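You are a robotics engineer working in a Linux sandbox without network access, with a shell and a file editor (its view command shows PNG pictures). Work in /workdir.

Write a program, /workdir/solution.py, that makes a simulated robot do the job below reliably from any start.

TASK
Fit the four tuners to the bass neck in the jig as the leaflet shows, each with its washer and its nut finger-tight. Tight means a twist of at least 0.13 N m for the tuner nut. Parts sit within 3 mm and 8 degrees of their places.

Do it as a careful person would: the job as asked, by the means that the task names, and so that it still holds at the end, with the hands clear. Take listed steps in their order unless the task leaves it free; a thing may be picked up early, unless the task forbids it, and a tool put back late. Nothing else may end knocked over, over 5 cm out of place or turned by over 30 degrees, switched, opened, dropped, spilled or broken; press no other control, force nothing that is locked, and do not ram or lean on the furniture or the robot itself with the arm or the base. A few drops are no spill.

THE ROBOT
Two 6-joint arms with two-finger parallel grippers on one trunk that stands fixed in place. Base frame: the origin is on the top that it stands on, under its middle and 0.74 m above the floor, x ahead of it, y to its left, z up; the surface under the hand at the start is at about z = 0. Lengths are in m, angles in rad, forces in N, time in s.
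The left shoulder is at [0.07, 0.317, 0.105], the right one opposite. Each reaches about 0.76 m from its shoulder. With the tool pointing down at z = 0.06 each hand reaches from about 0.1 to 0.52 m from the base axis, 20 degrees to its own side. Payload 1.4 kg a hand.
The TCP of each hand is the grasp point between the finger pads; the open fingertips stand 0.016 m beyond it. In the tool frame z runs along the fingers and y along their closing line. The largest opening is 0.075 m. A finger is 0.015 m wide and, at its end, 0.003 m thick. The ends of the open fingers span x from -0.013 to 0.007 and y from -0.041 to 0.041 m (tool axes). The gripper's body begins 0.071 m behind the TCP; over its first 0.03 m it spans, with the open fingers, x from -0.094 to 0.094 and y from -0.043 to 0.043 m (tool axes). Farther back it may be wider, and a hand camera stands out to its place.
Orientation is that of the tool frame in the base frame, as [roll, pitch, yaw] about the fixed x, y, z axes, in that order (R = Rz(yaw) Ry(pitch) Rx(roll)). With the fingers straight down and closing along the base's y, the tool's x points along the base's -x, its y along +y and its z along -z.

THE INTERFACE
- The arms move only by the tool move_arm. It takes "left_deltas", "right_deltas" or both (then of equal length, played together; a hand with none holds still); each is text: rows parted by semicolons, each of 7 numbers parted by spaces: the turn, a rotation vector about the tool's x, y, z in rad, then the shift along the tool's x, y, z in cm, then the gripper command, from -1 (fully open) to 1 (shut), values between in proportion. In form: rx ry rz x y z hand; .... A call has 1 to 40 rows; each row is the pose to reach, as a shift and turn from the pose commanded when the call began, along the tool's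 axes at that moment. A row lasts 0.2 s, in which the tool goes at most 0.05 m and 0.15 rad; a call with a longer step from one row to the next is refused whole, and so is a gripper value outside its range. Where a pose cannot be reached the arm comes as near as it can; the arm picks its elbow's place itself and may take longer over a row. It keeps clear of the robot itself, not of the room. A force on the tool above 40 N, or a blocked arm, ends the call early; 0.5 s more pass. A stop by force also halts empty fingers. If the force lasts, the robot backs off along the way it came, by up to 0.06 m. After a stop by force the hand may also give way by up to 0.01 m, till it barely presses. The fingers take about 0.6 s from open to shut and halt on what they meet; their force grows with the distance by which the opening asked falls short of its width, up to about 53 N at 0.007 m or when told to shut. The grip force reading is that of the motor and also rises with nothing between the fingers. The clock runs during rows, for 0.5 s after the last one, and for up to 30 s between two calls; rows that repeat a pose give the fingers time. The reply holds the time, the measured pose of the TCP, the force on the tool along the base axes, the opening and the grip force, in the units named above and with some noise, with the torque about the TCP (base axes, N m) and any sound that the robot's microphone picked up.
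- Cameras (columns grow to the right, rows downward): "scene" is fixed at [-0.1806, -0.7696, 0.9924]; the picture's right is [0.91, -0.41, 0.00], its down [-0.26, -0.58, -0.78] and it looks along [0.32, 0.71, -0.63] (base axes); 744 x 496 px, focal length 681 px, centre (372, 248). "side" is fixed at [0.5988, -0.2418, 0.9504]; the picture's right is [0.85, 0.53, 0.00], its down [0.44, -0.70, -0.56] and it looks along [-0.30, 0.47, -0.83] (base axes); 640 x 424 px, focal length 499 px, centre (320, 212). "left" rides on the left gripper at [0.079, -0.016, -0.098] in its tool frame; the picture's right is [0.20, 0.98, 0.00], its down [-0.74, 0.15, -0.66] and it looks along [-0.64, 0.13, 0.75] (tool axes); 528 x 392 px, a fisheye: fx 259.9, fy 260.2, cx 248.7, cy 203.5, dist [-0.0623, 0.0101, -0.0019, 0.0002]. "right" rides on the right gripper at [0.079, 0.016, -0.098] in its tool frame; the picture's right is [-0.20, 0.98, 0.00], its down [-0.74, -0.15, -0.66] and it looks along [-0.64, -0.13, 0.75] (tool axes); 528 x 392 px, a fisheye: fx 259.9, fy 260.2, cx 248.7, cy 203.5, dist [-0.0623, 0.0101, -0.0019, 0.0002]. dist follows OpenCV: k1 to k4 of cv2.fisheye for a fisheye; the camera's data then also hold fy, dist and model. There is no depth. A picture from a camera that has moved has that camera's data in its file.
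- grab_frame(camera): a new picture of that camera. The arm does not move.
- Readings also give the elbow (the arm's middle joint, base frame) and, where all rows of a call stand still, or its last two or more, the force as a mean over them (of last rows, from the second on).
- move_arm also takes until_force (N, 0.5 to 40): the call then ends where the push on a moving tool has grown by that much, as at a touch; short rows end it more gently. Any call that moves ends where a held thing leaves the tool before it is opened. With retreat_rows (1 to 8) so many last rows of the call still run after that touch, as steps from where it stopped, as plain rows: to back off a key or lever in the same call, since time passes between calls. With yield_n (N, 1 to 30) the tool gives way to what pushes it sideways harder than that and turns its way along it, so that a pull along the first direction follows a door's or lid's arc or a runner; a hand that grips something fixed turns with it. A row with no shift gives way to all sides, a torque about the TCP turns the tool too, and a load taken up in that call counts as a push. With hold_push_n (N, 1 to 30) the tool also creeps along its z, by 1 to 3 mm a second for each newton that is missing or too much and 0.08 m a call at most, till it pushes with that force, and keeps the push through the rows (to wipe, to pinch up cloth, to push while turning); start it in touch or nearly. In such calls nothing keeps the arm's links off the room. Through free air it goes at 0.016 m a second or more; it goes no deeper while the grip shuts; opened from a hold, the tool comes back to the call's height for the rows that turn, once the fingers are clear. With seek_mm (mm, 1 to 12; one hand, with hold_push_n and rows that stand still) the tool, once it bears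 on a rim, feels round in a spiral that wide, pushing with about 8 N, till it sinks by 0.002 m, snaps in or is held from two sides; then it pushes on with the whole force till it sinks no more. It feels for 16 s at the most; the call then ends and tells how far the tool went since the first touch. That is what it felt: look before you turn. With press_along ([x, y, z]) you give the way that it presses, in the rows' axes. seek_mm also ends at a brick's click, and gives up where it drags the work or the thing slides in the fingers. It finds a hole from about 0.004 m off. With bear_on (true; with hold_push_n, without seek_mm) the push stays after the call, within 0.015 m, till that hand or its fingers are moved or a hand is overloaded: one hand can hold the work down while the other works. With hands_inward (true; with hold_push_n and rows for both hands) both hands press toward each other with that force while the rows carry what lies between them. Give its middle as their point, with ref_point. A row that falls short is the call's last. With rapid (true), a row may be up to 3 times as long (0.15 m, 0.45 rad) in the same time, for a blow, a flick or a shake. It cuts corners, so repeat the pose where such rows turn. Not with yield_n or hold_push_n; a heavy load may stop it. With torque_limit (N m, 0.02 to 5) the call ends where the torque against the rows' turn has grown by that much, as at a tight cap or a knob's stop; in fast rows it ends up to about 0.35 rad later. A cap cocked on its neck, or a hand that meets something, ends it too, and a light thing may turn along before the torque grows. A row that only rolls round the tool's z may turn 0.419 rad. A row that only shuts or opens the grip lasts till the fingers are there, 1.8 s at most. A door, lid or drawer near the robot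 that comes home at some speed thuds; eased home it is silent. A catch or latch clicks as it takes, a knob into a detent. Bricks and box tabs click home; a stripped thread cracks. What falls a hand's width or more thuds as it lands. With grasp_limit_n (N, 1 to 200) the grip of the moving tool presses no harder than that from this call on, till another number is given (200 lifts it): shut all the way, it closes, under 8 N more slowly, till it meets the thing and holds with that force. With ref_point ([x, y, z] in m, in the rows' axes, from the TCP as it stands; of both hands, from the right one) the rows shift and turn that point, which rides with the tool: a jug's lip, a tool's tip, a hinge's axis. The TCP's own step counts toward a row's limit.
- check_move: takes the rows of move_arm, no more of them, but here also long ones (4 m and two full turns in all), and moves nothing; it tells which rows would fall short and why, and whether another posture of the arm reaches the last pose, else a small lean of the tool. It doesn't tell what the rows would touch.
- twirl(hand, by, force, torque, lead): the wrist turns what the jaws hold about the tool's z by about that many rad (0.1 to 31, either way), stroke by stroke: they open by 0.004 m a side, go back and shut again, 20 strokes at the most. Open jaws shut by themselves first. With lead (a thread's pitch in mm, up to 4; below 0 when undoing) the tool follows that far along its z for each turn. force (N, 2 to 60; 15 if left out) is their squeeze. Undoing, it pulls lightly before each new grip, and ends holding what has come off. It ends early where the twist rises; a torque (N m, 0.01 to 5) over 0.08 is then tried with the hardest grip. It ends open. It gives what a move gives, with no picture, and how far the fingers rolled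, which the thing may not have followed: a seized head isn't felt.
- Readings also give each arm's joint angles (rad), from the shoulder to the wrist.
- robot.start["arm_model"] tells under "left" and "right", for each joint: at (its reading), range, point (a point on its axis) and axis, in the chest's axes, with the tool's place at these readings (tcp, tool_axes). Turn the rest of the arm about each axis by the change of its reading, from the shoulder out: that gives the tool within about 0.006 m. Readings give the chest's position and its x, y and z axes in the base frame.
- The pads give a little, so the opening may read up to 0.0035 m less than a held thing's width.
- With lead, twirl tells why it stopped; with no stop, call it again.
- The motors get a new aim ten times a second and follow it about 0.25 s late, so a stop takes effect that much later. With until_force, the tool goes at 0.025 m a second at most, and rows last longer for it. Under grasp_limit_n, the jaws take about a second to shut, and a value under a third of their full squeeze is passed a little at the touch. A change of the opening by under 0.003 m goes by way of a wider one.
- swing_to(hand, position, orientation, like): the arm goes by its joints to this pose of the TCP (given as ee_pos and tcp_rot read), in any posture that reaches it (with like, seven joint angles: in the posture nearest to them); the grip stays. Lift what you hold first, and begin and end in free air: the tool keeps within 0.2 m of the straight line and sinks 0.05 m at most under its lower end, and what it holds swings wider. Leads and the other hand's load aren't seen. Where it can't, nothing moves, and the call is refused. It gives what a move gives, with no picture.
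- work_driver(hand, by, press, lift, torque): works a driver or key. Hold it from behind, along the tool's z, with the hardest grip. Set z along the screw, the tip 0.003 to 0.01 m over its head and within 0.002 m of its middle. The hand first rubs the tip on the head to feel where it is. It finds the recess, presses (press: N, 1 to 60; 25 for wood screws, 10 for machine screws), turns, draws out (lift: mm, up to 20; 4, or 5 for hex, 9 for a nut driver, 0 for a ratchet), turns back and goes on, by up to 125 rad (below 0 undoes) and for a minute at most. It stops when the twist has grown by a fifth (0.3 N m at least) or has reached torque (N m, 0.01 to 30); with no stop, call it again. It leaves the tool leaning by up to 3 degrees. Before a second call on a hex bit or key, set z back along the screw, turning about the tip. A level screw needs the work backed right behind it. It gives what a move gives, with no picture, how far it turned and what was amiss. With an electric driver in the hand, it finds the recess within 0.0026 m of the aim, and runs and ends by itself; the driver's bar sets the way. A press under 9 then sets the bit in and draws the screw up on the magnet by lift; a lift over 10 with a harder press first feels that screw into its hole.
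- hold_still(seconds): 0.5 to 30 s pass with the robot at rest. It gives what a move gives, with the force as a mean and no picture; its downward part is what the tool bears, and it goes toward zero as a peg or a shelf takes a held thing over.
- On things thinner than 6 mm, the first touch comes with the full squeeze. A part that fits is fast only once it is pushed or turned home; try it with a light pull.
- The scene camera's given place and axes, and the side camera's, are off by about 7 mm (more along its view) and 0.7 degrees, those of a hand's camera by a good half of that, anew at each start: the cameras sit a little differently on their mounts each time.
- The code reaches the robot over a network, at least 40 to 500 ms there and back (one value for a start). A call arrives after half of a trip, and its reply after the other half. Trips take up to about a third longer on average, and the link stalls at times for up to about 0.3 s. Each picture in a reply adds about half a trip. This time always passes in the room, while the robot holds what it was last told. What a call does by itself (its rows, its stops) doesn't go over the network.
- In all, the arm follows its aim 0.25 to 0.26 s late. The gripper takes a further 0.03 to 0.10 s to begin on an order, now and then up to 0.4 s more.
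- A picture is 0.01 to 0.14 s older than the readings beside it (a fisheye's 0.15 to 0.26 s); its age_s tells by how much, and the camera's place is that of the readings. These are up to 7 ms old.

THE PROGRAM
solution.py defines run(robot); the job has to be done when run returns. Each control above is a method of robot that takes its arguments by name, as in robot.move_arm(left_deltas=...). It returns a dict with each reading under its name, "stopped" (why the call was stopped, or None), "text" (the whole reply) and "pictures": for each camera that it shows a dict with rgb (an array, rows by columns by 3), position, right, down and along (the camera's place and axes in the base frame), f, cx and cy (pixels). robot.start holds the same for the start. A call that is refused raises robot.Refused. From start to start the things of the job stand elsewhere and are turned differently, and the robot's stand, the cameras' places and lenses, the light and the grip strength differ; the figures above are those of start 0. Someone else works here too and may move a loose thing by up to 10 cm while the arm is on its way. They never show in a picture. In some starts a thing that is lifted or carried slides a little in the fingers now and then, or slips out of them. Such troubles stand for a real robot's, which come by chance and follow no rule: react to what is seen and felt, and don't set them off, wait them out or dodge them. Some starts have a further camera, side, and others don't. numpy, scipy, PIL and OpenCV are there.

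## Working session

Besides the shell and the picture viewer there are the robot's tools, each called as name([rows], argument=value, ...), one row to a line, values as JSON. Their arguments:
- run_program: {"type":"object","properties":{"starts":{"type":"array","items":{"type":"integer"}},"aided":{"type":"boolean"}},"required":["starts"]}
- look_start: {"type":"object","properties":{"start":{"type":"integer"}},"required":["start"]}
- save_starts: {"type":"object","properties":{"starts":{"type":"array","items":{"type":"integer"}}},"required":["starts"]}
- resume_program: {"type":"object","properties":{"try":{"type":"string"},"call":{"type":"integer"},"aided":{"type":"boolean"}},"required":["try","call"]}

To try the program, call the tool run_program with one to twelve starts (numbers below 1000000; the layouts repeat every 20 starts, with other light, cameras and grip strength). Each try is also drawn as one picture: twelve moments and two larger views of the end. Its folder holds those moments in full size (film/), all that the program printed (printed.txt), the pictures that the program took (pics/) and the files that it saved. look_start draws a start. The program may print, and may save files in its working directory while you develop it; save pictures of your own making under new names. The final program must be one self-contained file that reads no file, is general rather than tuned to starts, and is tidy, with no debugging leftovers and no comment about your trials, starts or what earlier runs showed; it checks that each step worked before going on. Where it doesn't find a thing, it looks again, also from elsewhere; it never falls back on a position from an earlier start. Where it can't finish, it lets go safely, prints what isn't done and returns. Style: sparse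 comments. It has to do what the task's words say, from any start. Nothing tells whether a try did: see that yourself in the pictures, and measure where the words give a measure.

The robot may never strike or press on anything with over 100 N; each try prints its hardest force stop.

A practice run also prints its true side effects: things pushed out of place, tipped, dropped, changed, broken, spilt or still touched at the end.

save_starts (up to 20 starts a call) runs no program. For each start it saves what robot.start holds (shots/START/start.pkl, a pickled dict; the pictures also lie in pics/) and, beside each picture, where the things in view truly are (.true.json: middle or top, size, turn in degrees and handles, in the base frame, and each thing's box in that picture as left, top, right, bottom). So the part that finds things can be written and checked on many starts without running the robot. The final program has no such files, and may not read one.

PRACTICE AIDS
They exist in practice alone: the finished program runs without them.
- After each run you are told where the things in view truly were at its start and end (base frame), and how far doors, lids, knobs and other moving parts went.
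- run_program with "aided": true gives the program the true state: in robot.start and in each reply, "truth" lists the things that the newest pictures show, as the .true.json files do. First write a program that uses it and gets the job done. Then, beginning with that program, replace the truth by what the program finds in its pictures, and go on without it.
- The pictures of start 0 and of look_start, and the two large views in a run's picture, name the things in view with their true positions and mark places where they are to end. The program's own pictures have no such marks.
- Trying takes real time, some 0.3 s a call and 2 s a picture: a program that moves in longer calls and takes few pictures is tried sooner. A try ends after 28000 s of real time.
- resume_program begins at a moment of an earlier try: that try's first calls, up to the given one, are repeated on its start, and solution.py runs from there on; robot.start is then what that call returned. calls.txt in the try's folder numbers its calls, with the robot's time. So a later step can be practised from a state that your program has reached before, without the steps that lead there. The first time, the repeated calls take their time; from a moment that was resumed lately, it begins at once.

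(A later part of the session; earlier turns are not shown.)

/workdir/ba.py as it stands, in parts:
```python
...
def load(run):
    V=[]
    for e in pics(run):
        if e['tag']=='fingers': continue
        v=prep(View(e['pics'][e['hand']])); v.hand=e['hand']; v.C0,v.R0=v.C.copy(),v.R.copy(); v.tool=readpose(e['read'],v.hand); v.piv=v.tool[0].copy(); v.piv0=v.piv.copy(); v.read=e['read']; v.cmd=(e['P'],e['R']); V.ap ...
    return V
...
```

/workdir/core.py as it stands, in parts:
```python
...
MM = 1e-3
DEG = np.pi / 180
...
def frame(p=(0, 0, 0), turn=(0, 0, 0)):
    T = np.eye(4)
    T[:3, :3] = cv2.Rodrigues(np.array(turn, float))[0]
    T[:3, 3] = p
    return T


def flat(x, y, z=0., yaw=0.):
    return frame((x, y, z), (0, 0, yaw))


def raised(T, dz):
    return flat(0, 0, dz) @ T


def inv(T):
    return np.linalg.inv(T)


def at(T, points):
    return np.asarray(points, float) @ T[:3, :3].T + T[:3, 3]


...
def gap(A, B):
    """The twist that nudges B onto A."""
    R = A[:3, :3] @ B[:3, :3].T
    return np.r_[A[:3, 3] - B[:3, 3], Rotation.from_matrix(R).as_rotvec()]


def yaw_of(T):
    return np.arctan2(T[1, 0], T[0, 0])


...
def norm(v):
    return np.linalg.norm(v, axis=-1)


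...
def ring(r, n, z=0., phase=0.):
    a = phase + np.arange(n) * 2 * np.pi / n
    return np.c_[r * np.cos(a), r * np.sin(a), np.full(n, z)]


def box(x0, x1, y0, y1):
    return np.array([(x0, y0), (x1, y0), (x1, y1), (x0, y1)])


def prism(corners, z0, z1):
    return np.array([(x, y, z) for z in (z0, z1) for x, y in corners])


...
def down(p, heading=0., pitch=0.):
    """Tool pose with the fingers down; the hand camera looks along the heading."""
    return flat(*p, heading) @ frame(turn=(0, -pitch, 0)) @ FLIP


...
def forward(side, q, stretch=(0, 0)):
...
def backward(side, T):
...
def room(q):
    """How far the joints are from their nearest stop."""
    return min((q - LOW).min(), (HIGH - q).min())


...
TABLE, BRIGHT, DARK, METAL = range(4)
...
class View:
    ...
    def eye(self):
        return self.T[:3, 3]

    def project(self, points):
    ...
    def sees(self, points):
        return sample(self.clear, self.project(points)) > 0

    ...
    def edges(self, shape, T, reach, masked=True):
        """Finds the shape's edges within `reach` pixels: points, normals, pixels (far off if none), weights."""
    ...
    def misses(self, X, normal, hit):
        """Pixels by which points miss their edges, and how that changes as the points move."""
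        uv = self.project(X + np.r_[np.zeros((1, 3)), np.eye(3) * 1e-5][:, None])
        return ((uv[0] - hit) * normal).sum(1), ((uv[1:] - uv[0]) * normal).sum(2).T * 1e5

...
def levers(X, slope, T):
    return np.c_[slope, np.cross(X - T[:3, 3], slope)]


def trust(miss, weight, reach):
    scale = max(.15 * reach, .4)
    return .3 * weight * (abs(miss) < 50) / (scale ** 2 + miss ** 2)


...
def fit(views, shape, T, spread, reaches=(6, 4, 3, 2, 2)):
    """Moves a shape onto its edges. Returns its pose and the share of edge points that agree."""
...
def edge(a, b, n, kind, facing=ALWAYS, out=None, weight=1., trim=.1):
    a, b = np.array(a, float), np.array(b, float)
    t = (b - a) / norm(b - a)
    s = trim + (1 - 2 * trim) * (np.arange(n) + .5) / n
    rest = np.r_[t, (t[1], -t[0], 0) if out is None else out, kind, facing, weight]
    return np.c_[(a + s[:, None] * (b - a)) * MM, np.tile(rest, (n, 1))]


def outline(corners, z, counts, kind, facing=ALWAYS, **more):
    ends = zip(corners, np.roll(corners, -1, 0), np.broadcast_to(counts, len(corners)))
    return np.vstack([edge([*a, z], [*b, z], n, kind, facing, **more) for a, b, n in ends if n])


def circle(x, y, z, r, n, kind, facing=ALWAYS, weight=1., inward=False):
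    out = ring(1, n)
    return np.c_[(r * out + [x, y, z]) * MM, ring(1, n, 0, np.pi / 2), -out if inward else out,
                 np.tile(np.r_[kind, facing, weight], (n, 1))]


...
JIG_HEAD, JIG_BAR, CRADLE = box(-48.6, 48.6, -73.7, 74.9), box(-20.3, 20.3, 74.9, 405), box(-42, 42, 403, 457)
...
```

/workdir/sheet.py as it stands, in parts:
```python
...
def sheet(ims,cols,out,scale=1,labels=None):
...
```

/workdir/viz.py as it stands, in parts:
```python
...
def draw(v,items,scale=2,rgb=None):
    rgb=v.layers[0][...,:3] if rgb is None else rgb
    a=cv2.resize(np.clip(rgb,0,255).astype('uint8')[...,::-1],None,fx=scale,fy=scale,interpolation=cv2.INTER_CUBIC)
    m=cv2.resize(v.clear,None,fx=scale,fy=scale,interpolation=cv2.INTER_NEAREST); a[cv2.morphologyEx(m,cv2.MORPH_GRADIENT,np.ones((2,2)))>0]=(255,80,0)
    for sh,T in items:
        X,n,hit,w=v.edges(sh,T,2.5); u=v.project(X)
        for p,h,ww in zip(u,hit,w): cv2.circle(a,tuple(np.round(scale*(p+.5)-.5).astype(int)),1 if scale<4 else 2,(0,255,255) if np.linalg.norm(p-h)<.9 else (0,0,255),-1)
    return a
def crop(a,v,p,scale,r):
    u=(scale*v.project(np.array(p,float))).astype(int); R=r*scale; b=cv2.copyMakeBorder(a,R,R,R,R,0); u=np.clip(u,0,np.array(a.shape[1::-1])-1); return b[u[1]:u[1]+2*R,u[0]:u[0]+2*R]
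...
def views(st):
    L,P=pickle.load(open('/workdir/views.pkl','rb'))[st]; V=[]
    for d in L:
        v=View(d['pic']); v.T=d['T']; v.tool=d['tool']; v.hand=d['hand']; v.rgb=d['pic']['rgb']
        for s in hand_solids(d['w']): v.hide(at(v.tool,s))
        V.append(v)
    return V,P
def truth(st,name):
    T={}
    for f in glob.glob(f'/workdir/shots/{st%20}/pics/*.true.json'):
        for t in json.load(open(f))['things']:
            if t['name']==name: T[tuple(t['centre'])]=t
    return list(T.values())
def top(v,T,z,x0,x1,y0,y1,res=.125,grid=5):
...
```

View /workdir/start0/pics/000_side.png

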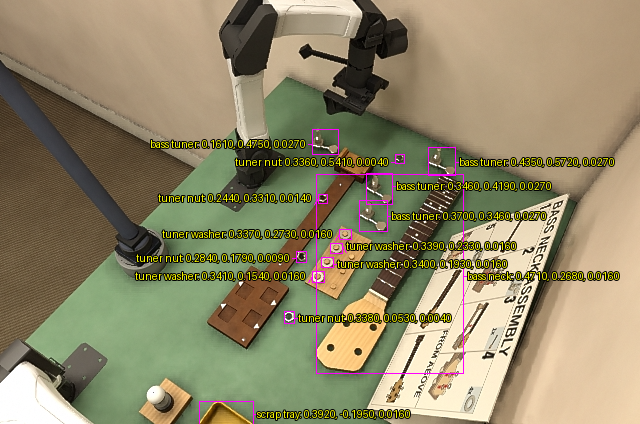

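```bash
cd /workdir && cat mkviews.py sheet.py && python -c "
import json,glob
f=sorted(glob.glob('shots/7/pics/*.true.json'));print(f)
for t in json.load(open([x for x in f if 'scene' in x][0]))['things']: print({k:v for k,v in t.items() if k!='box'})
"; ls runs
```

```text
from t2 import *; from viz import *
import io,contextlib
A={}
for st in (16,7,15,6,17):
    f=io.StringIO()
    with contextlib.redirect_stdout(f): V,P=replay(f'005_start{st}','006_start7' if st==7 else None)
    L=f.getvalue().split('\n'); print('\n'.join(L[3:4]+L[6:8]+L[38:41]))
    A[st]=([dict(pic=v.e['pics'][v.hand],T=v.T,tool=v.tool,hand=v.hand,w=v.e['read'][v.hand+'_width']) for v in V[2:32]+V[38:]],P)
pickle.dump(A,open('views.pkl','wb'))
import sys,pickle,cv2,numpy as np
def pics(run,cam=None):
    L=pickle.load(open(f'runs/{run}/log.pkl','rb'))
    return [e for e in L if e['kind']=='pic' and cam in (None,e['hand'])]
def im(e): return e['pics'][e['hand']]['rgb'][...,::-1].copy()
def sheet(ims,cols,out,scale=1,labels=None):
    ims=[cv2.resize(a,None,fx=scale,fy=scale,interpolation=cv2.INTER_CUBIC) if scale!=1 else a.copy() for a in ims]
    H=max(a.shape[0] for a in ims); W=max(a.shape[1] for a in ims)
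    ims=[cv2.copyMakeBorder(a,0,H-a.shape[0],0,W-a.shape[1],0) for a in ims]
    if labels:
        for a,l in zip(ims,labels): cv2.putText(a,str(l),(4,16),0,.55,(0,255,255),1)
    while len(ims)%cols: ims.append(ims[0]*0)
    cv2.imwrite(out,np.vstack([np.hstack(ims[i:i+cols]) for i in range(0,len(ims),cols)]))
['shots/7/pics/000_left.true.json', 'shots/7/pics/000_right.true.json', 'shots/7/pics/000_scene.true.json', 'shots/7/pics/000_side.true.json']
{'name': 'bass neck', 'centre': [0.466, -0.03, 0.016], 'size': [0.528, 0.088, 0.031], 'yaw': -89.0, 'tilt': 0, 'foot_top_z': [0.0, 0.031]}
{'name': 'bass tuner', 'centre': [0.407, 0.374, 0.027], 'size': [0.037, 0.066, 0.054], 'yaw': 24.0, 'tilt': 0, 'foot_top_z': [0.0, 0.054]}
{'name': 'tuner washer', 'centre': [0.338, 0.075, 0.016], 'size': [0.025, 0.025, 0.002], 'yaw': 90.0, 'tilt': 0, 'foot_top_z': [0.015, 0.017]}
{'name': 'bass tuner', 'centre': [0.352, 0.239, 0.027], 'size': [0.037, 0.066, 0.054], 'yaw': -99.0, 'tilt': 0, 'foot_top_z': [0.0, 0.054]}
{'name': 'tuner washer', 'centre': [0.338, 0.035, 0.016], 'size': [0.025, 0.025, 0.002], 'yaw': 90.0, 'tilt': 0, 'foot_top_z': [0.015, 0.017]}
{'name': 'bass tuner', 'centre': [0.355, 0.171, 0.027], 'size': [0.037, 0.066, 0.054], 'yaw': -76.0, 'tilt': 0, 'foot_top_z': [0.0, 0.054]}
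{'name': 'tuner washer', 'centre': [0.338, -0.005, 0.016], 'size': [0.025, 0.025, 0.002], 'yaw': 90.0, 'tilt': 0, 'foot_top_z': [0.015, 0.017]}
{'name': 'bass tuner', 'centre': [0.311, 0.351, 0.027], 'size': [0.037, 0.066, 0.054], 'yaw': 159.0, 'tilt': 0, 'foot_top_z': [0.0, 0.054]}
{'name': 'tuner washer', 'centre': [0.338, -0.045, 0.016], 'size': [0.025, 0.025, 0.002], 'yaw': 90.0, 'tilt': 0, 'foot_top_z': [0.015, 0.017]}
{'name': 'tuner nut', 'centre': [0.25, 0.149, 0.014], 'size': [0.019, 0.022, 0.007], 'yaw': -68.0, 'tilt': 0, 'foot_top_z': [0.01, 0.017]}
{'name': 'tuner nut', 'centre': [0.237, 0.192, 0.014], 'size': [0.019, 0.022, 0.007], 'yaw': 78.0, 'tilt': 0, 'foot_top_z': [0.01, 0.017]}
{'name': 'tuner nut', 'centre': [0.371, -0.11, 0.004], 'size': [0.019, 0.022, 0.007], 'yaw': 42.0, 'tilt': 0, 'foot_top_z': [0.0, 0.007]}
{'name': 'tuner nut', 'centre': [0.29, -0.048, 0.004], 'size': [0.019, 0.022, 0.007], 'yaw': 113.0, 'tilt': 0, 'foot_top_z': [0.0, 0.007]}
{'name': 'scrap tray', 'centre': [0.392, -0.395, 0.016], 'size': [0.09, 0.14, 0.032], 'yaw': -90.0, 'tilt': 0, 'foot_top_z': [0.0, 0.032]}
{'name': 'blown tube', 'centre': [0.247, -0.405, 0.052], 'size': [0.032, 0.032, 0.086], 'yaw': -90.0, 'tilt': 0, 'foot_top_z': [0.009, 0.095]}
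{'name': 'tube rest', 'centre': [0.247, -0.405, 0.01], 'size': [0.07, 0.06, 0.02], 'yaw': -90.0, 'tilt': 0, 'foot_top_z': [0.0, 0.02]}
002_start16
003_start16
004_start13
004_start16
004_start7
005_start15
005_start16
005_start17
005_start6
005_start7
006_start7
007_start16
007_start7
```

```bash
cd /workdir && cat > tmp/pk.py <<'E'
import sys; sys.path.insert(0,'/workdir')
from viz import *
ims=[];lab=[]
for st in (7,15):
    V,P=views(st); J=P['jig']
    c=sorted([(norm(v.eye-J[:3,3]),i) for i,v in enumerate(V) if v.sees(at(J,prism(JIG_HEAD*.8,16,16)*MM)).mean()>.9])[:3]
    for d,i in c:
        v=V[i]; ims.append(top(v,J,16,-52,52,-68,68,res=.2,grid=5)); lab.append(f'{st} {i} {np.round(at(inv(J),v.eye)*1000)}')
sheet(ims,3,'v/a.png',labels=lab)
E
python tmp/pk.py
```

```text
(no output)
```

View /workdir/v/a.png

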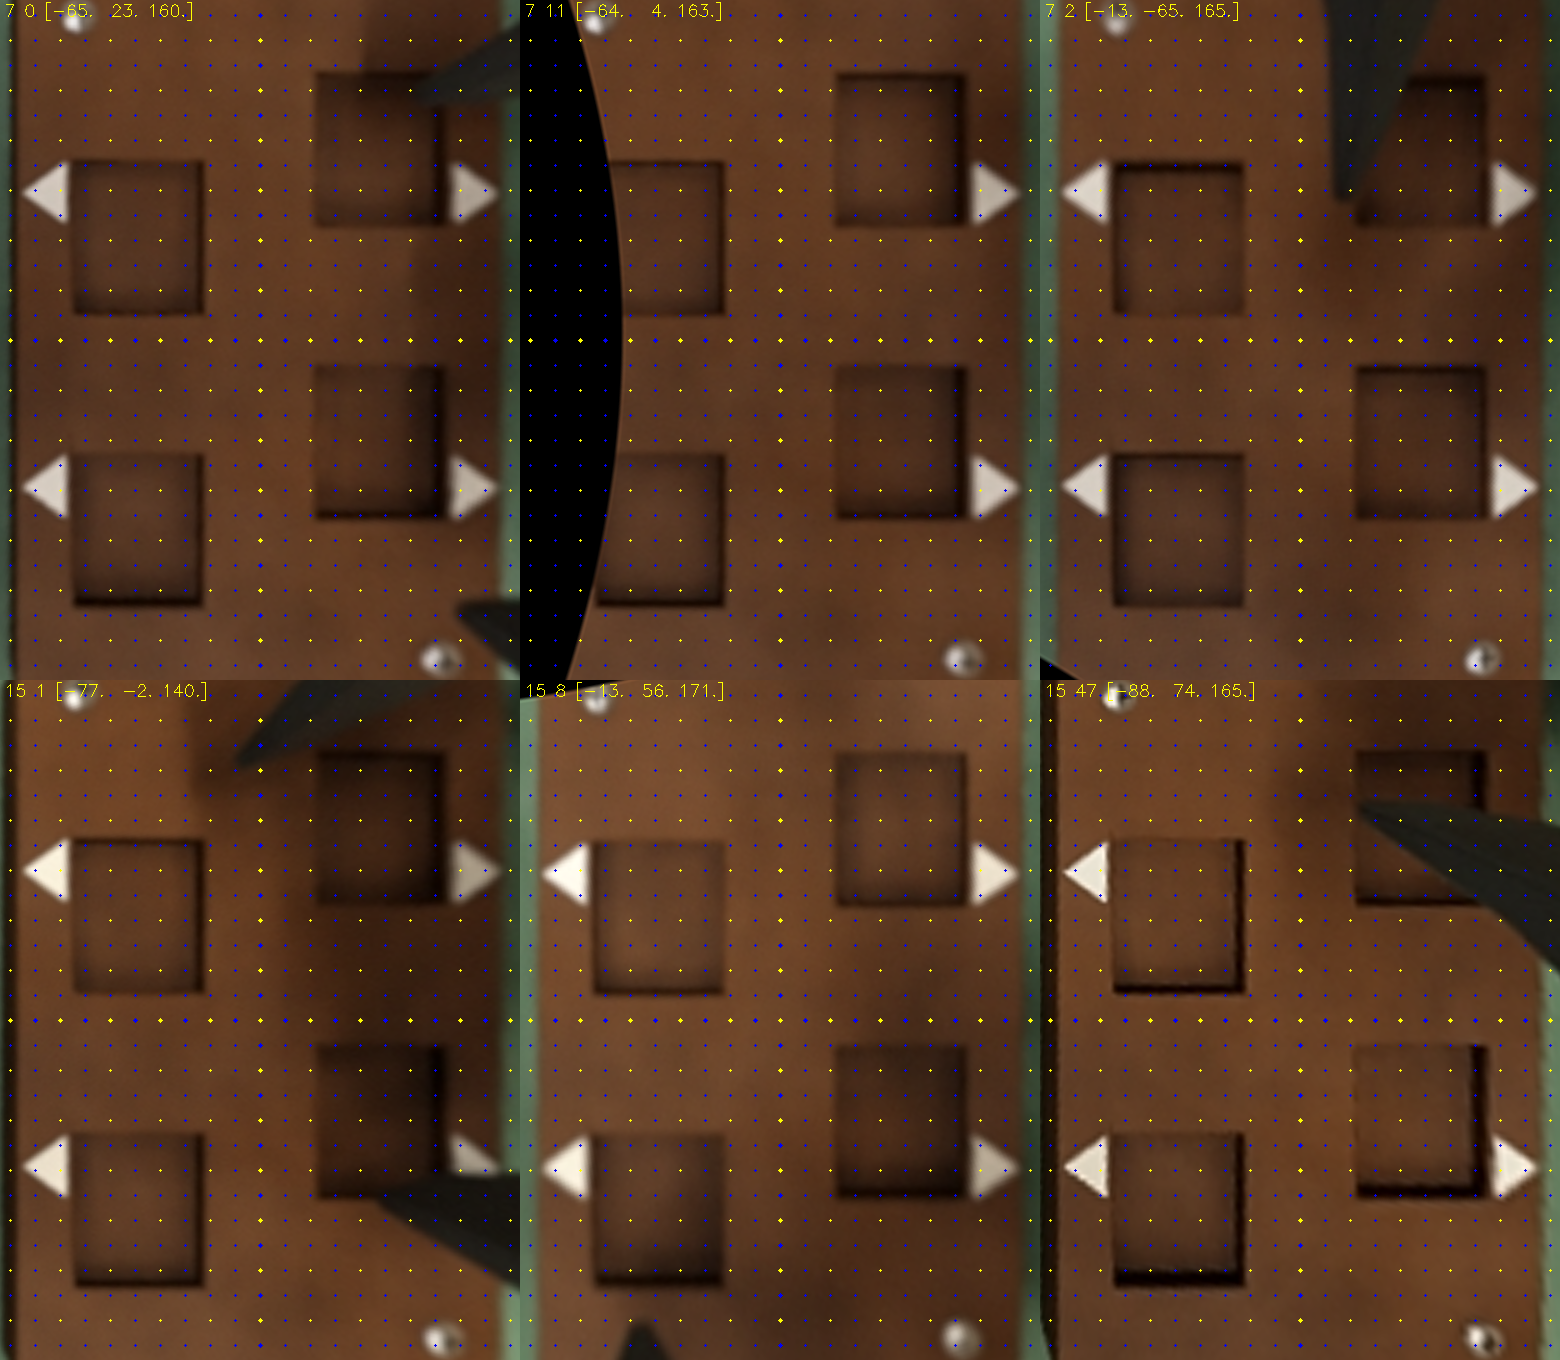

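```bash
cd /workdir && cat > tmp/tu.py <<'E'
import sys; sys.path.insert(0,'/workdir')
from viz import *
V,P=views(7)
nk=truth(7,'bass neck')[0]
print(P['neck'][:3,3],yaw_of(P['neck'])/DEG,P['board'][:3,3],yaw_of(P['board'])/DEG)
N=flat(*nk['centre'][:2],0,(nk['yaw']+90)*DEG)@flat(0,-.194)
C=P['neck']@inv(N)
ims=[];lab=[]
for t in truth(7,'bass tuner'):
    T=C@flat(*t['centre'][:2],0,(t['yaw']+90)*DEG)
    p=at(T,[0,0,.02])
    c=sorted([(norm(v.eye-p),i) for i,v in enumerate(V) if v.sees(at(T,ring(.02,8,.02))).mean()>.9])[:5]
    for d,i in c:
        v=V[i]; a=cv2.resize(v.rgb[...,::-1],None,fx=3,fy=3,interpolation=cv2.INTER_CUBIC)
        for k,q in enumerate(([0,0,0],[0,0,.054],[.04,0,0])): cv2.circle(a,tuple((3*v.project(at(T,q))).astype(int)),3,(0,0,255),-1)
        ims.append(crop(a,v,p,3,60)); lab.append(f'{i} {np.round(at(inv(T),v.eye)*1000)}')
sheet(ims,5,'v/a.png',labels=lab)
E
python tmp/tu.py
```

```text
[ 4.67589703e-01 -2.17850670e-01 -8.60354930e-07] -2.8077029892096994 [3.69989363e-01 2.56292487e-02 1.21485454e-06] -3.994123529887845
```

View /workdir/v/a.png

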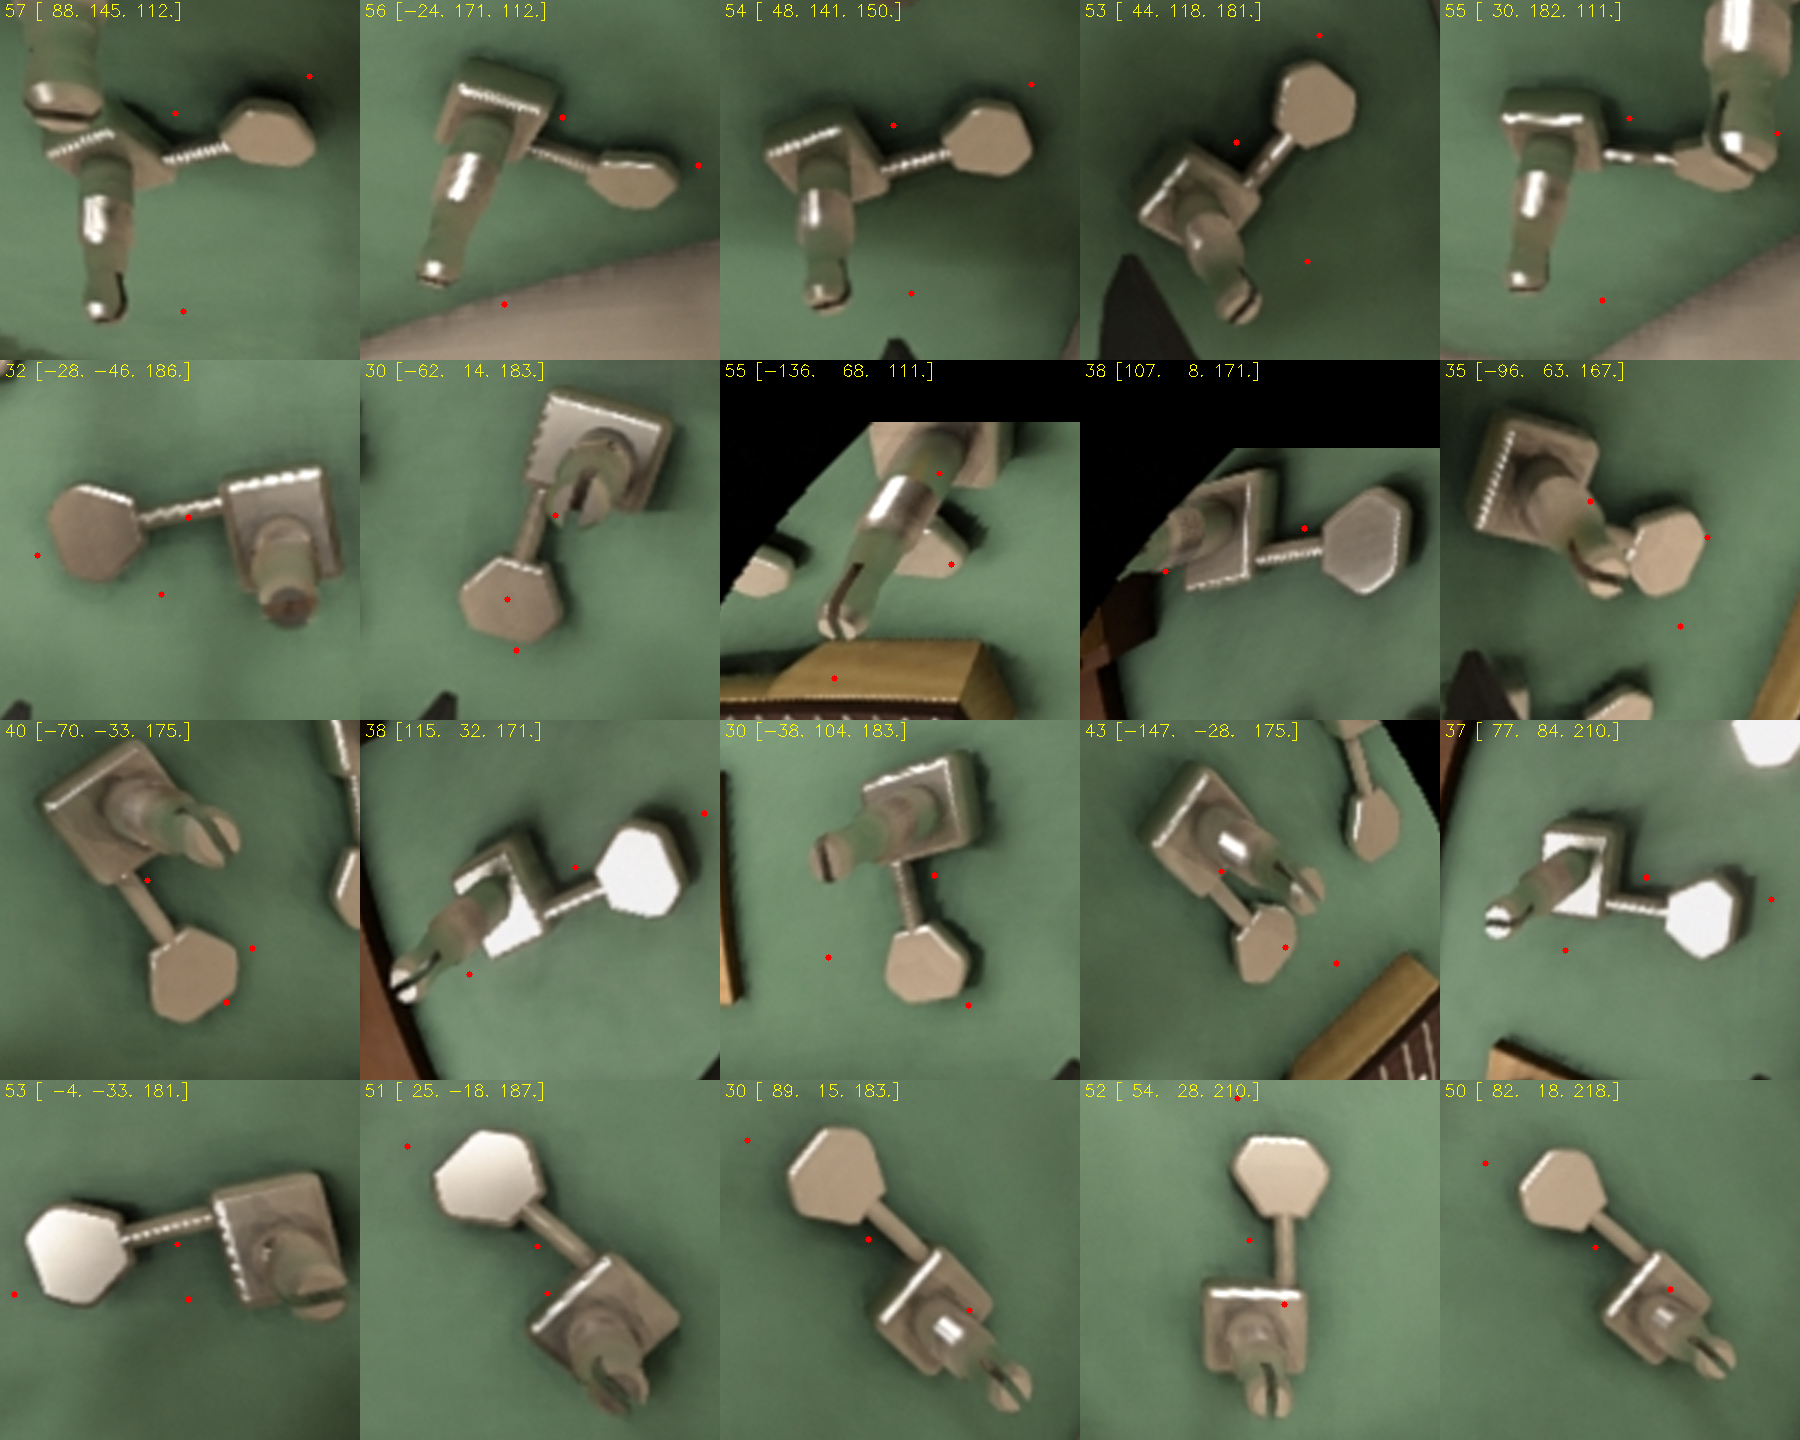

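```bash
cd /workdir && cat >> viz.py <<'E'
def toworld(st,P):
    nk=truth(st,'bass neck')[0]
    return P['neck']@inv(flat(*nk['centre'][:2],0,(nk['yaw']+90)*DEG)@flat(0,-.194))
E
cat > tmp/nu.py <<'E'
import sys; sys.path.insert(0,'/workdir')
from viz import *
for st in range(20):
    print(st,[(t['centre'],t['tilt'],t['foot_top_z']) for t in truth(st,'tuner nut') if t['tilt']>3 and t['tilt']<177], [t['centre'][2] for t in truth(st,'tuner nut')])
ims=[];lab=[]
for st in (6,17,7):
  V,P=views(st); C=toworld(st,P)
  for t in truth(st,'tuner nut'):
    p=at(C,t['centre'])
    c=sorted([(norm(v.eye-p),i) for i,v in enumerate(V) if v.sees(p+ring(.012,8)).mean()>.9])[:4]
    for d,i in c:
        v=V[i]; a=cv2.resize(v.rgb[...,::-1],None,fx=3,fy=3,interpolation=cv2.INTER_CUBIC)
        ims.append(crop(a,v,p,3,33)); lab.append(f'{st} t{t["tilt"]} {d:.2f}')
sheet(ims,8,'v/a.png',labels=lab)
E
python tmp/nu.py
```

```text
0 [([0.284, 0.179, 0.009], 37, [-0.002, 0.02])] [0.004, 0.004, 0.014, 0.009]
1 [([0.282, 0.094, 0.01], 54, [0.0, 0.019])] [0.004, 0.01, 0.014, 0.004]
2 [] [0.004, 0.004, 0.004, 0.014]
3 [([0.287, 0.115, 0.01], 90, [-0.005, 0.024]), ([0.285, 0.004, 0.009], 33, [-0.002, 0.019])] [0.01, 0.004, 0.009, 0.004]
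4 [([0.293, -0.02, 0.008], 36, [-0.003, 0.02])] [0.008, 0.014, 0.014, 0.014]
5 [] [0.004, 0.004, 0.012, 0.004]
6 [([0.285, -0.081, 0.009], 35, [-0.001, 0.019])] [0.009, 0.014, 0.014, 0.004]
7 [] [0.014, 0.014, 0.004, 0.004]
8 [] [0.004, 0.004, 0.004, 0.014]
9 [([0.283, -0.046, 0.009], 45, [0.0, 0.018])] [0.004, 0.014, 0.014, 0.009]
10 [] [0.004, 0.004, 0.014, 0.014]
11 [] [0.004, 0.014, 0.014, 0.014]
12 [] [0.004, 0.004, 0.012, 0.004]
13 [([0.284, 0.144, 0.009], 37, [-0.001, 0.02])] [0.014, 0.004, 0.014, 0.009]
14 [] [0.004, 0.014, 0.004, 0.004]
15 [] [0.004, 0.004, 0.014, 0.004]
16 [] [0.004, 0.004, 0.004, 0.004]
17 [([0.394, -0.064, 0.009], 37, [-0.003, 0.02])] [0.014, 0.004, 0.004, 0.009]
18 [] [0.014, 0.004, 0.004, 0.004]
19 [([0.401, 0.015, 0.008], 29, [0.0, 0.016])] [0.004, 0.004, 0.014, 0.008]
```

View /workdir/v/a.png

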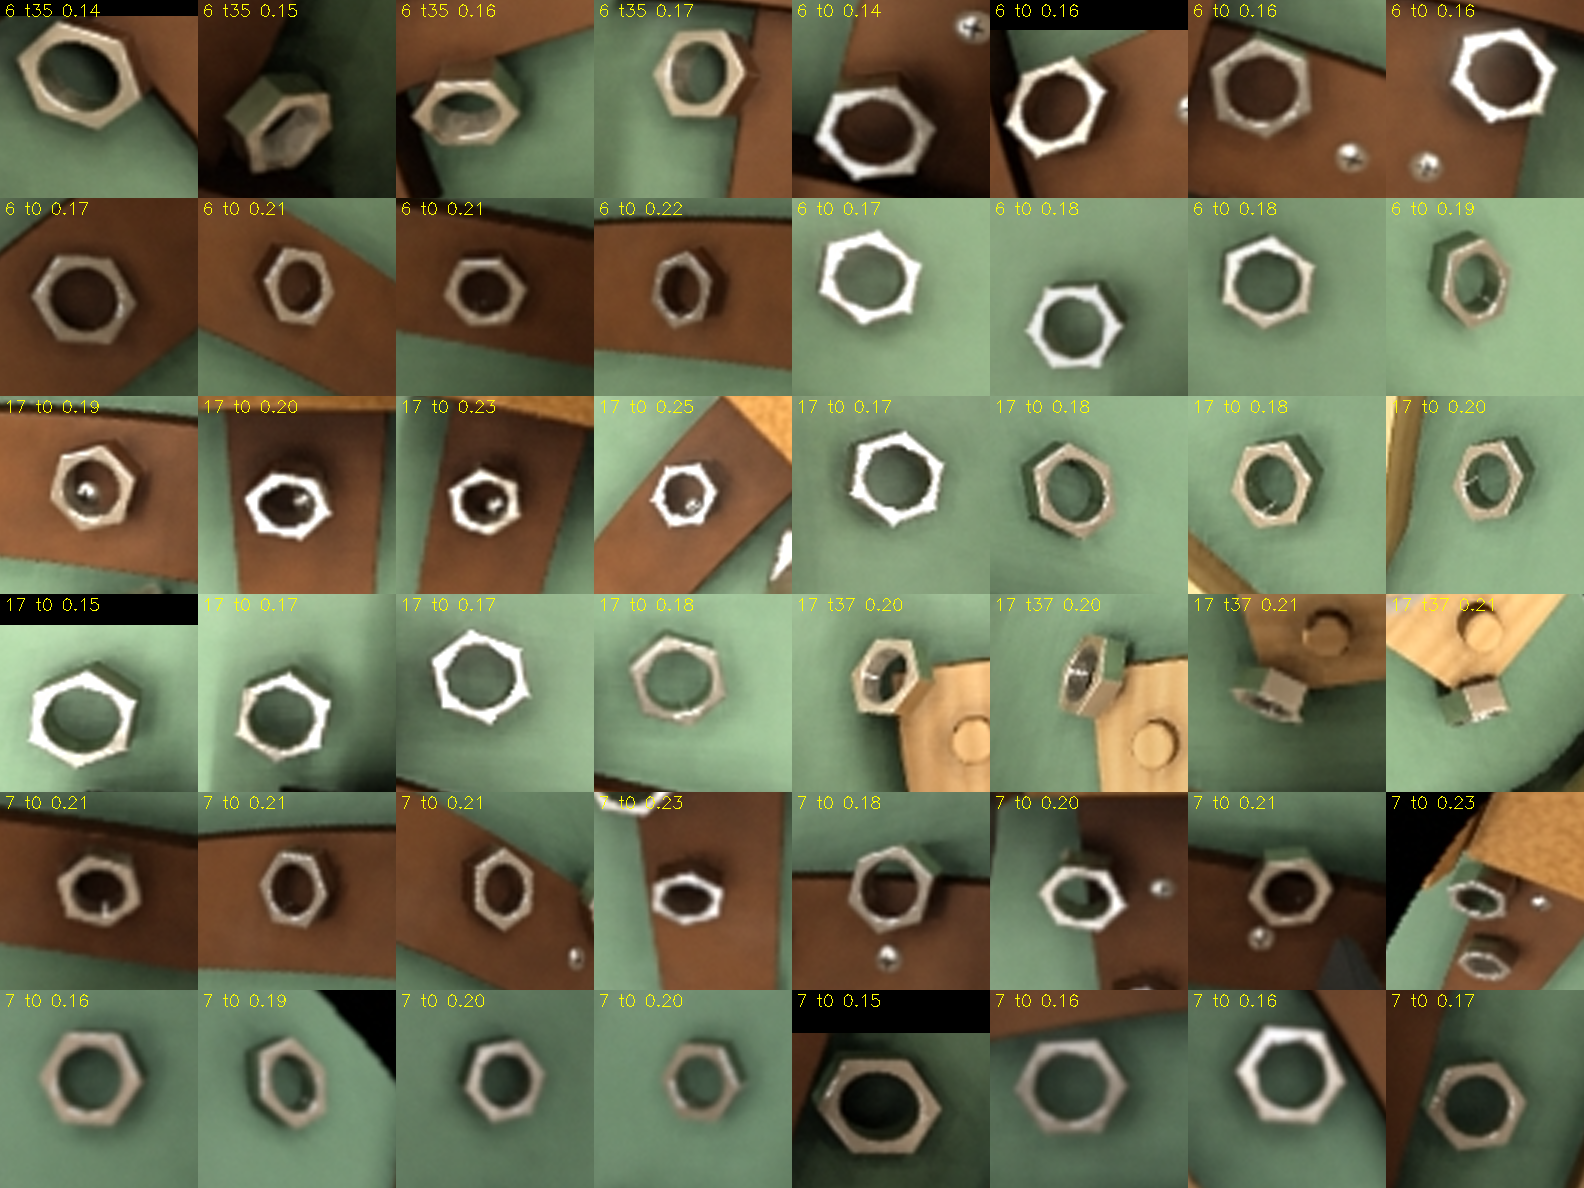

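```bash
cd /workdir && cat > tmp/tf.py <<'E'
import sys; sys.path.insert(0,'/workdir')
from viz import *
np.set_printoptions(precision=2,suppress=True,linewidth=170)
names='hx hy0 hy1 hz nb sy sz sr p0 p1 p2 w0 w1 w2 pz pb tr tz'.split()
p0=np.array([11.5,16,11.5,11,.7, 11.1,6,2.5, 32,44,53,6,13,6,9,.5, 5.3,54.])
def shape(p):
    hx,hy0,hy1,hz,nb,sy,sz,sr,p0,p1,p2,w0,w1,w2,pz,pb,tr,tz=p
    key=lambda b:[(p0+b,-sy-w0+b*.6),(p1,-sy-w1+b*1.1),(p2-b,-sy-w2+b*.6),(p2-b,-sy+w2-b*.6),(p1,-sy+w1-b*1.1),(p0+b,-sy+w0-b*.6)]
    return np.vstack([outline(box(-hx,hx,-hy0,hy1),hz,(8,9,8,9),TABLE,(-1,.05)),
      outline(box(-hx+nb,hx-nb,-hy0+nb,hy1-nb),hz,(8,9,8,9),METAL,(.25,1),weight=.4),
      outline(key(0),pz,(5,4,4,4,5,0),TABLE,(-1,.05),trim=.15),outline(key(pb),pz,(5,4,4,4,5,0),METAL,(.25,1),trim=.15,weight=.4),
      edge([15,-sy-sr,sz],[29,-sy-sr,sz],5,TABLE,(-.5,.3),[0,-1,0]),edge([15,-sy+sr,sz],[29,-sy+sr,sz],5,TABLE,(-.5,.3),[0,1,0]),
      circle(0,0,tz,tr,16,TABLE,(-1,0))])
items=[]
for st in (7,15,6,17,16):
    V,P=views(st); C=toworld(st,P)
    for t in truth(st,'bass tuner'):
        T=C@flat(*t['centre'][:2],0,(t['yaw']+90)*DEG)@flat(-.0205,.006); T[2,3]=0
        vs=[v for v in V if norm(v.eye-T[:3,3])<.27 and v.sees(at(T,ring(.02,8,.02))).mean()>.9]
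        if len(vs)>=3:
            T2,s=fit(vs,shape(p0),T,(.005,.005,1e-5,1e-5,1e-5,.05),(8,6,4,3,2,2)); items.append([vs,T2]); print(st,len(vs),gap(T2,T)[[0,1,5]]*[1e3,1e3,57],round(s,2))
p=p0.copy()
for it in range(8):
    A=np.eye(len(p))*1.;b=(p0-p)*1.; S=shape(p); dS=[(shape(p+d)-S)[:,:3]/.01 for d in np.eye(len(p))*.01]; ag=[]
    for item in items:
        vs,T=item; item[1],s=fit(vs,S,T,(.005,.005,1e-5,1e-5,1e-5,.05),(2,2)); T=item[1]; ag.append(s); H=np.zeros((len(p)+3,)*2); g=np.zeros(len(p)+3)
        for v in vs:
            X,n,hit,w=v.edges(S,T,2); 
            if not len(X): continue
            idx=norm(at(T,S[:,:3])[None]-X[:,None]).argmin(1); miss,sl=v.misses(X,n,hit)
            J=np.c_[np.array([((d[idx]@T[:3,:3].T)*sl).sum(1) for d in dS]).T,levers(X,sl,T)[:,[0,1,5]]*[1e-3,1e-3,.02]]; ww=trust(miss,w,3); H+=J.T@(J*ww[:,None]); g-=J.T@(ww*miss)
        K=H[:-3,-3:]@np.linalg.inv(H[-3:,-3:]); A+=H[:-3,:-3]-K@H[-3:,:-3]; b+=g[:-3]-K@g[-3:]
    p+=np.linalg.solve(A,b)
print(dict(zip(names,p.round(2).tolist())),np.round(ag,2))
ims=[]
for vs,T in items[:4]:
    for v in sorted(vs,key=lambda v:norm(v.eye-T[:3,3]))[:4]: ims.append(crop(draw(v,[(shape(p),T)],3),v,at(T,[.015,0,.02]),3,60))
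sheet(ims,4,'v/a.png')
E
python tmp/tf.py
```

```text
7 9 [-0.06  1.52 -1.87] 0.41
7 10 [ 0.01  0.89 -1.19] 0.47
7 9 [ 0.09  0.07 -1.73] 0.52
7 8 [-0.52  1.78 -0.58] 0.39
15 5 [-1.73 -0.57  3.  ] 0.49
15 7 [-1.64 -0.15  1.05] 0.56
15 9 [-1.49 -1.16 -1.14] 0.5
15 9 [-0.82 -1.85 -1.1 ] 0.52
6 8 [-3.97 -0.85 -0.19] 0.57
6 8 [-2.8  -1.75  0.89] 0.47
6 11 [-1.75 -2.6  -0.2 ] 0.53
17 5 [-1.9  -0.19 -1.63] 0.47
17 10 [-0.22 -2.17 -0.34] 0.52
16 5 [-1.32  0.    1.87] 0.64
16 7 [-1.44 -1.04  1.02] 0.42
16 11 [-1.2  -1.5  -0.39] 0.47
{'hx': 12.24, 'hy0': 16.91, 'hy1': 12.56, 'hz': 10.44, 'nb': 0.44, 'sy': 10.96, 'sz': 7.56, 'sr': 2.61, 'p0': 31.92, 'p1': 44.32, 'p2': 53.12, 'w0': 6.13, 'w1': 14.0, 'w2': 7.96, 'pz': 9.28, 'pb': -0.21, 'tr': 4.7, 'tz': 53.34} [0.7  0.7  0.69 0.64 0.88 0.77 0.72 0.69 0.83 0.68 0.68 0.55 0.71 0.84 0.71 0.63]
```

View /workdir/v/a.png

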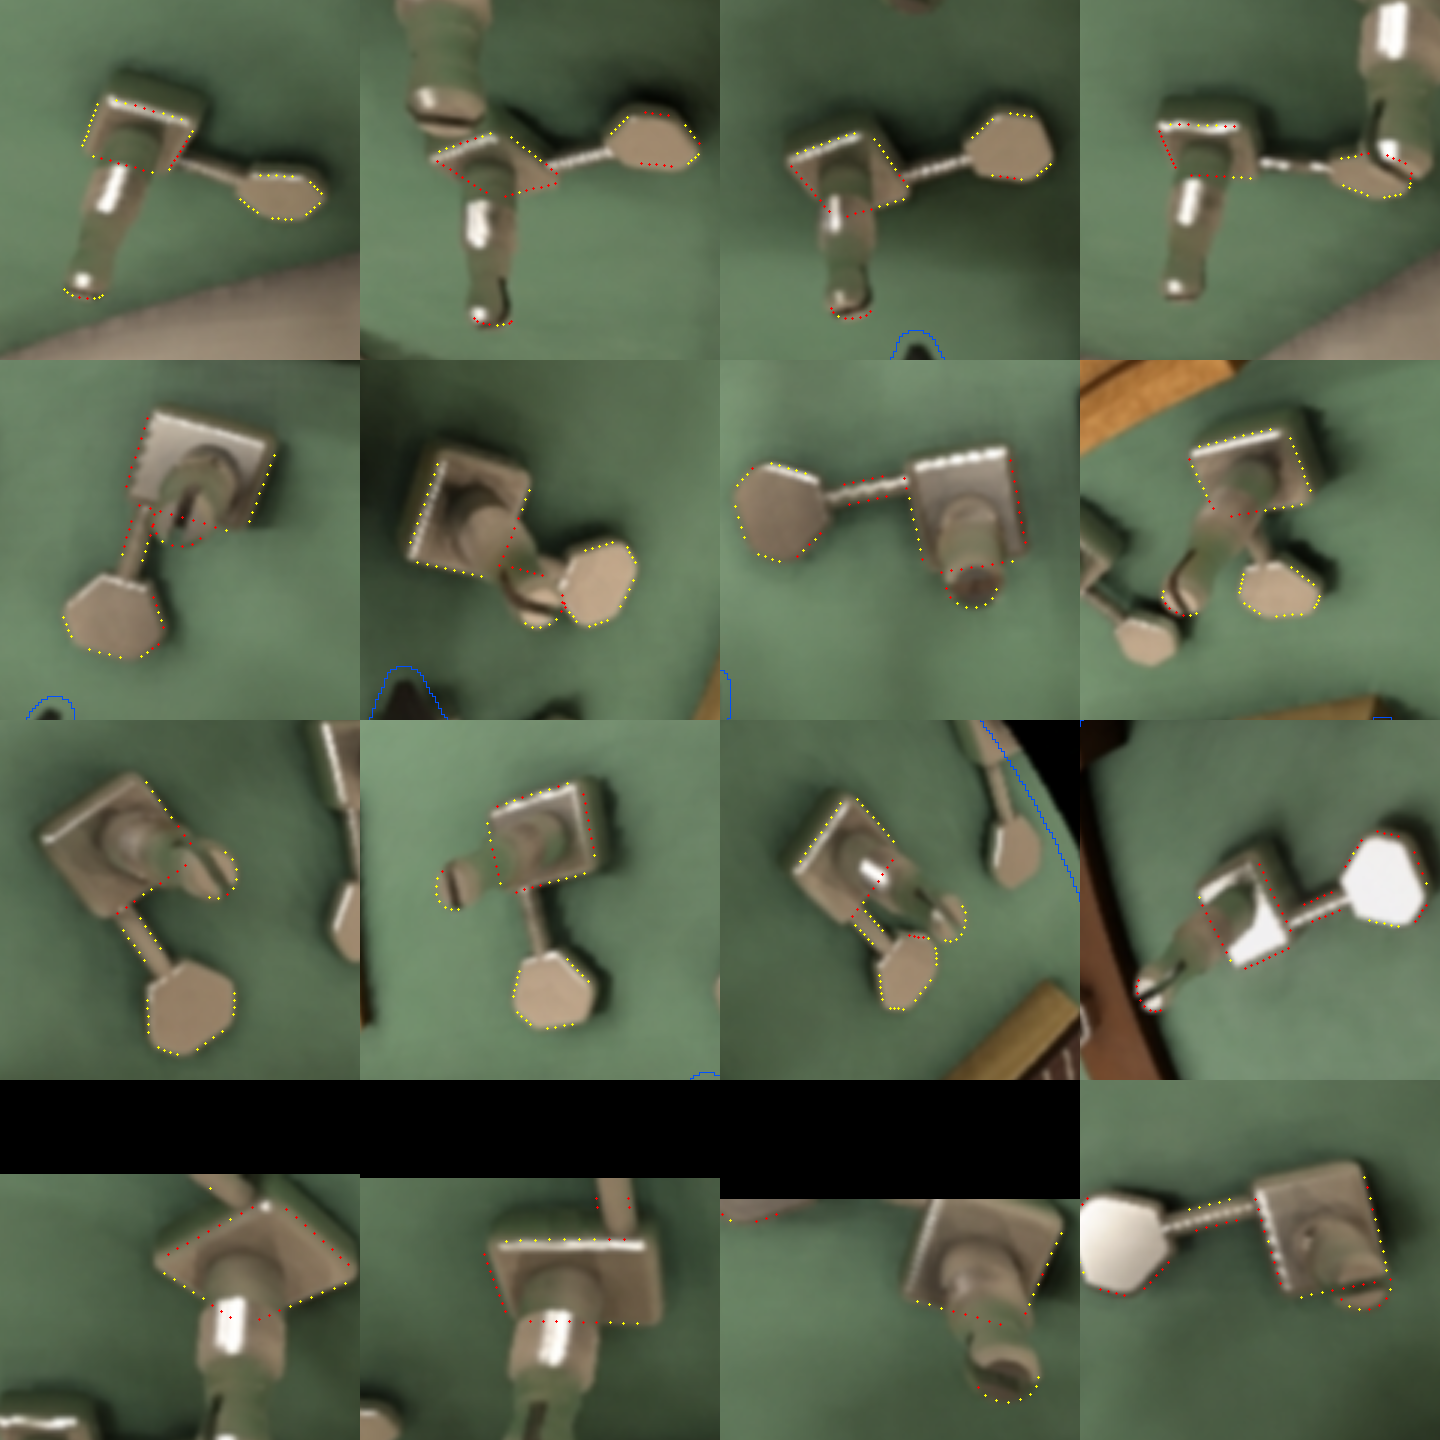

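```bash
cd /workdir && cat > tmp/st.py <<'E'
import sys; sys.path.insert(0,'/workdir')
from viz import *; import kin
np.set_printoptions(precision=2,suppress=True,linewidth=170)
def jac(side,q): T=forward(side,q); return np.array([gap(forward(side,q+d),T) for d in np.eye(6)*1e-6]).T*1e6
D=[];Tq=[]
for st in (7,15,6,16):
  for e in pickle.load(open(f'runs/005_start{st}/log.pkl','rb')):
    if e['kind']!='move': continue
    h=e['hand']; side=1 if h=='right' else -1; r=e['read']
    q=backward(side,frame(r[h+'_ee_pos'],Rotation.from_euler('xyz',r[h+'_tcp_rot']).as_rotvec())); C=np.eye(4); C[:3,:3]=e['R']; C[:3,3]=e['P']; qc=backward(side,C)
    D.append(qc-q); Tq.append(jac(side,q).T@np.r_[r.get(h+'_mean force',r[h+'_force']),r[h+'_torque']])
D=np.array(D);Tq=np.array(Tq)
for j in range(6): k=np.polyfit(D[:,j],Tq[:,j],1); print(j,k,np.corrcoef(D[:,j],Tq[:,j])[0,1].round(2),D[:,j].std()*1e3,Tq[:,j].std())
for st in range(20):
    nk=truth(st,'bass neck')[0]; N=flat(*nk['centre'][:2],0,(nk['yaw']+90)*DEG)@flat(0,-.194); out=[]
    for side,hd in ((-1,-90),(1,90)):
        out.append([room(backward(side,raised(N@down((0,.193,.022),hd*DEG,p*DEG),.035))) for p in (0,10,20,30)])
    print(st,nk['centre'][:2],nk['yaw'],*np.array(out))
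E
python tmp/st.py
```

```text
0 [-20.06   0.01] -0.49 4.19769376657854 0.1702969930790514
1 [-44.96  -0.26] -0.68 14.098138290739914 0.9307754092847743
2 [-63.34  -0.05] -0.89 15.40792215618494 1.091690946026487
3 [-7.74 -0.11] -0.38 22.586212188083678 0.46526092983266387
4 [ 5.22 -0.01] 0.19 3.7234897004956227 0.09979904216729754
5 [-2.32  0.01] -0.28 6.637421836739166 0.05484507809909246
0 [0.471, 0.268] -91.0 [0.31 0.32 0.32 0.3 ] [-0.21 -0.21 -0.21 -0.21]
1 [0.483, 0.046] -90.0 [-0.21 -0.02  0.28  0.46] [-0.21 -0.21 -0.21  0.07]
2 [0.469, 0.037] -91.0 [-0.21  0.09  0.32  0.5 ] [-0.21 -0.21 -0.21  0.37]
3 [0.471, 0.014] -89.0 [-0.21 -0.21  0.28  0.51] [-0.21 -0.21  0.06  0.45]
4 [0.374, 0.028] -90.0 [0.23 0.42 0.59 0.76] [0.04 0.31 0.54 0.75]
5 [0.478, 0.0] -90.0 [-0.21 -0.21  0.09  0.45] [-0.21 -0.21  0.12  0.45]
6 [0.466, -0.013] -91.0 [-0.21 -0.21  0.15  0.47] [-0.21 -0.21  0.31  0.53]
7 [0.466, -0.03] -89.0 [-0.21 -0.21 -0.14  0.44] [-0.21  0.09  0.32  0.51]
8 [0.458, -0.018] -90.0 [-0.21 -0.21  0.23  0.51] [-0.21  0.1   0.35  0.54]
9 [0.466, 0.034] -91.0 [-0.21  0.1   0.33  0.51] [-0.21 -0.21 -0.21  0.42]
10 [0.421, 0.026] -92.0 [0.07 0.29 0.46 0.63] [-0.21  0.13  0.42  0.65]
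11 [0.475, 0.055] -90.0 [-0.21  0.13  0.33  0.5 ] [-0.21 -0.21 -0.21  0.12]
12 [0.476, -0.021] -90.0 [-0.21 -0.21 -0.21  0.37] [-0.21 -0.21  0.27  0.48]
13 [0.475, -0.005] -89.0 [-0.21 -0.21  0.1   0.47] [-0.21 -0.21  0.2   0.45]
14 [0.481, 0.012] -90.0 [-0.21 -0.21  0.17  0.45] [-0.21 -0.21 -0.21  0.38]
15 [0.474, -0.014] -91.0 [-0.21 -0.21 -0.06  0.42] [-0.21 -0.21  0.27  0.5 ]
16 [0.473, -0.016] -89.0 [-0.21 -0.21 -0.02  0.45] [-0.21 -0.21  0.26  0.47]
17 [0.467, 0.016] -90.0 [-0.21 -0.21  0.3   0.51] [-0.21 -0.21  0.13  0.48]
18 [0.467, 0.016] -90.0 [-0.21 -0.21  0.3   0.51] [-0.21 -0.21  0.13  0.48]
19 [0.47, -0.019] -90.0 [-0.21 -0.21 -0.01  0.45] [-0.21 -0.21  0.29  0.5 ]
```

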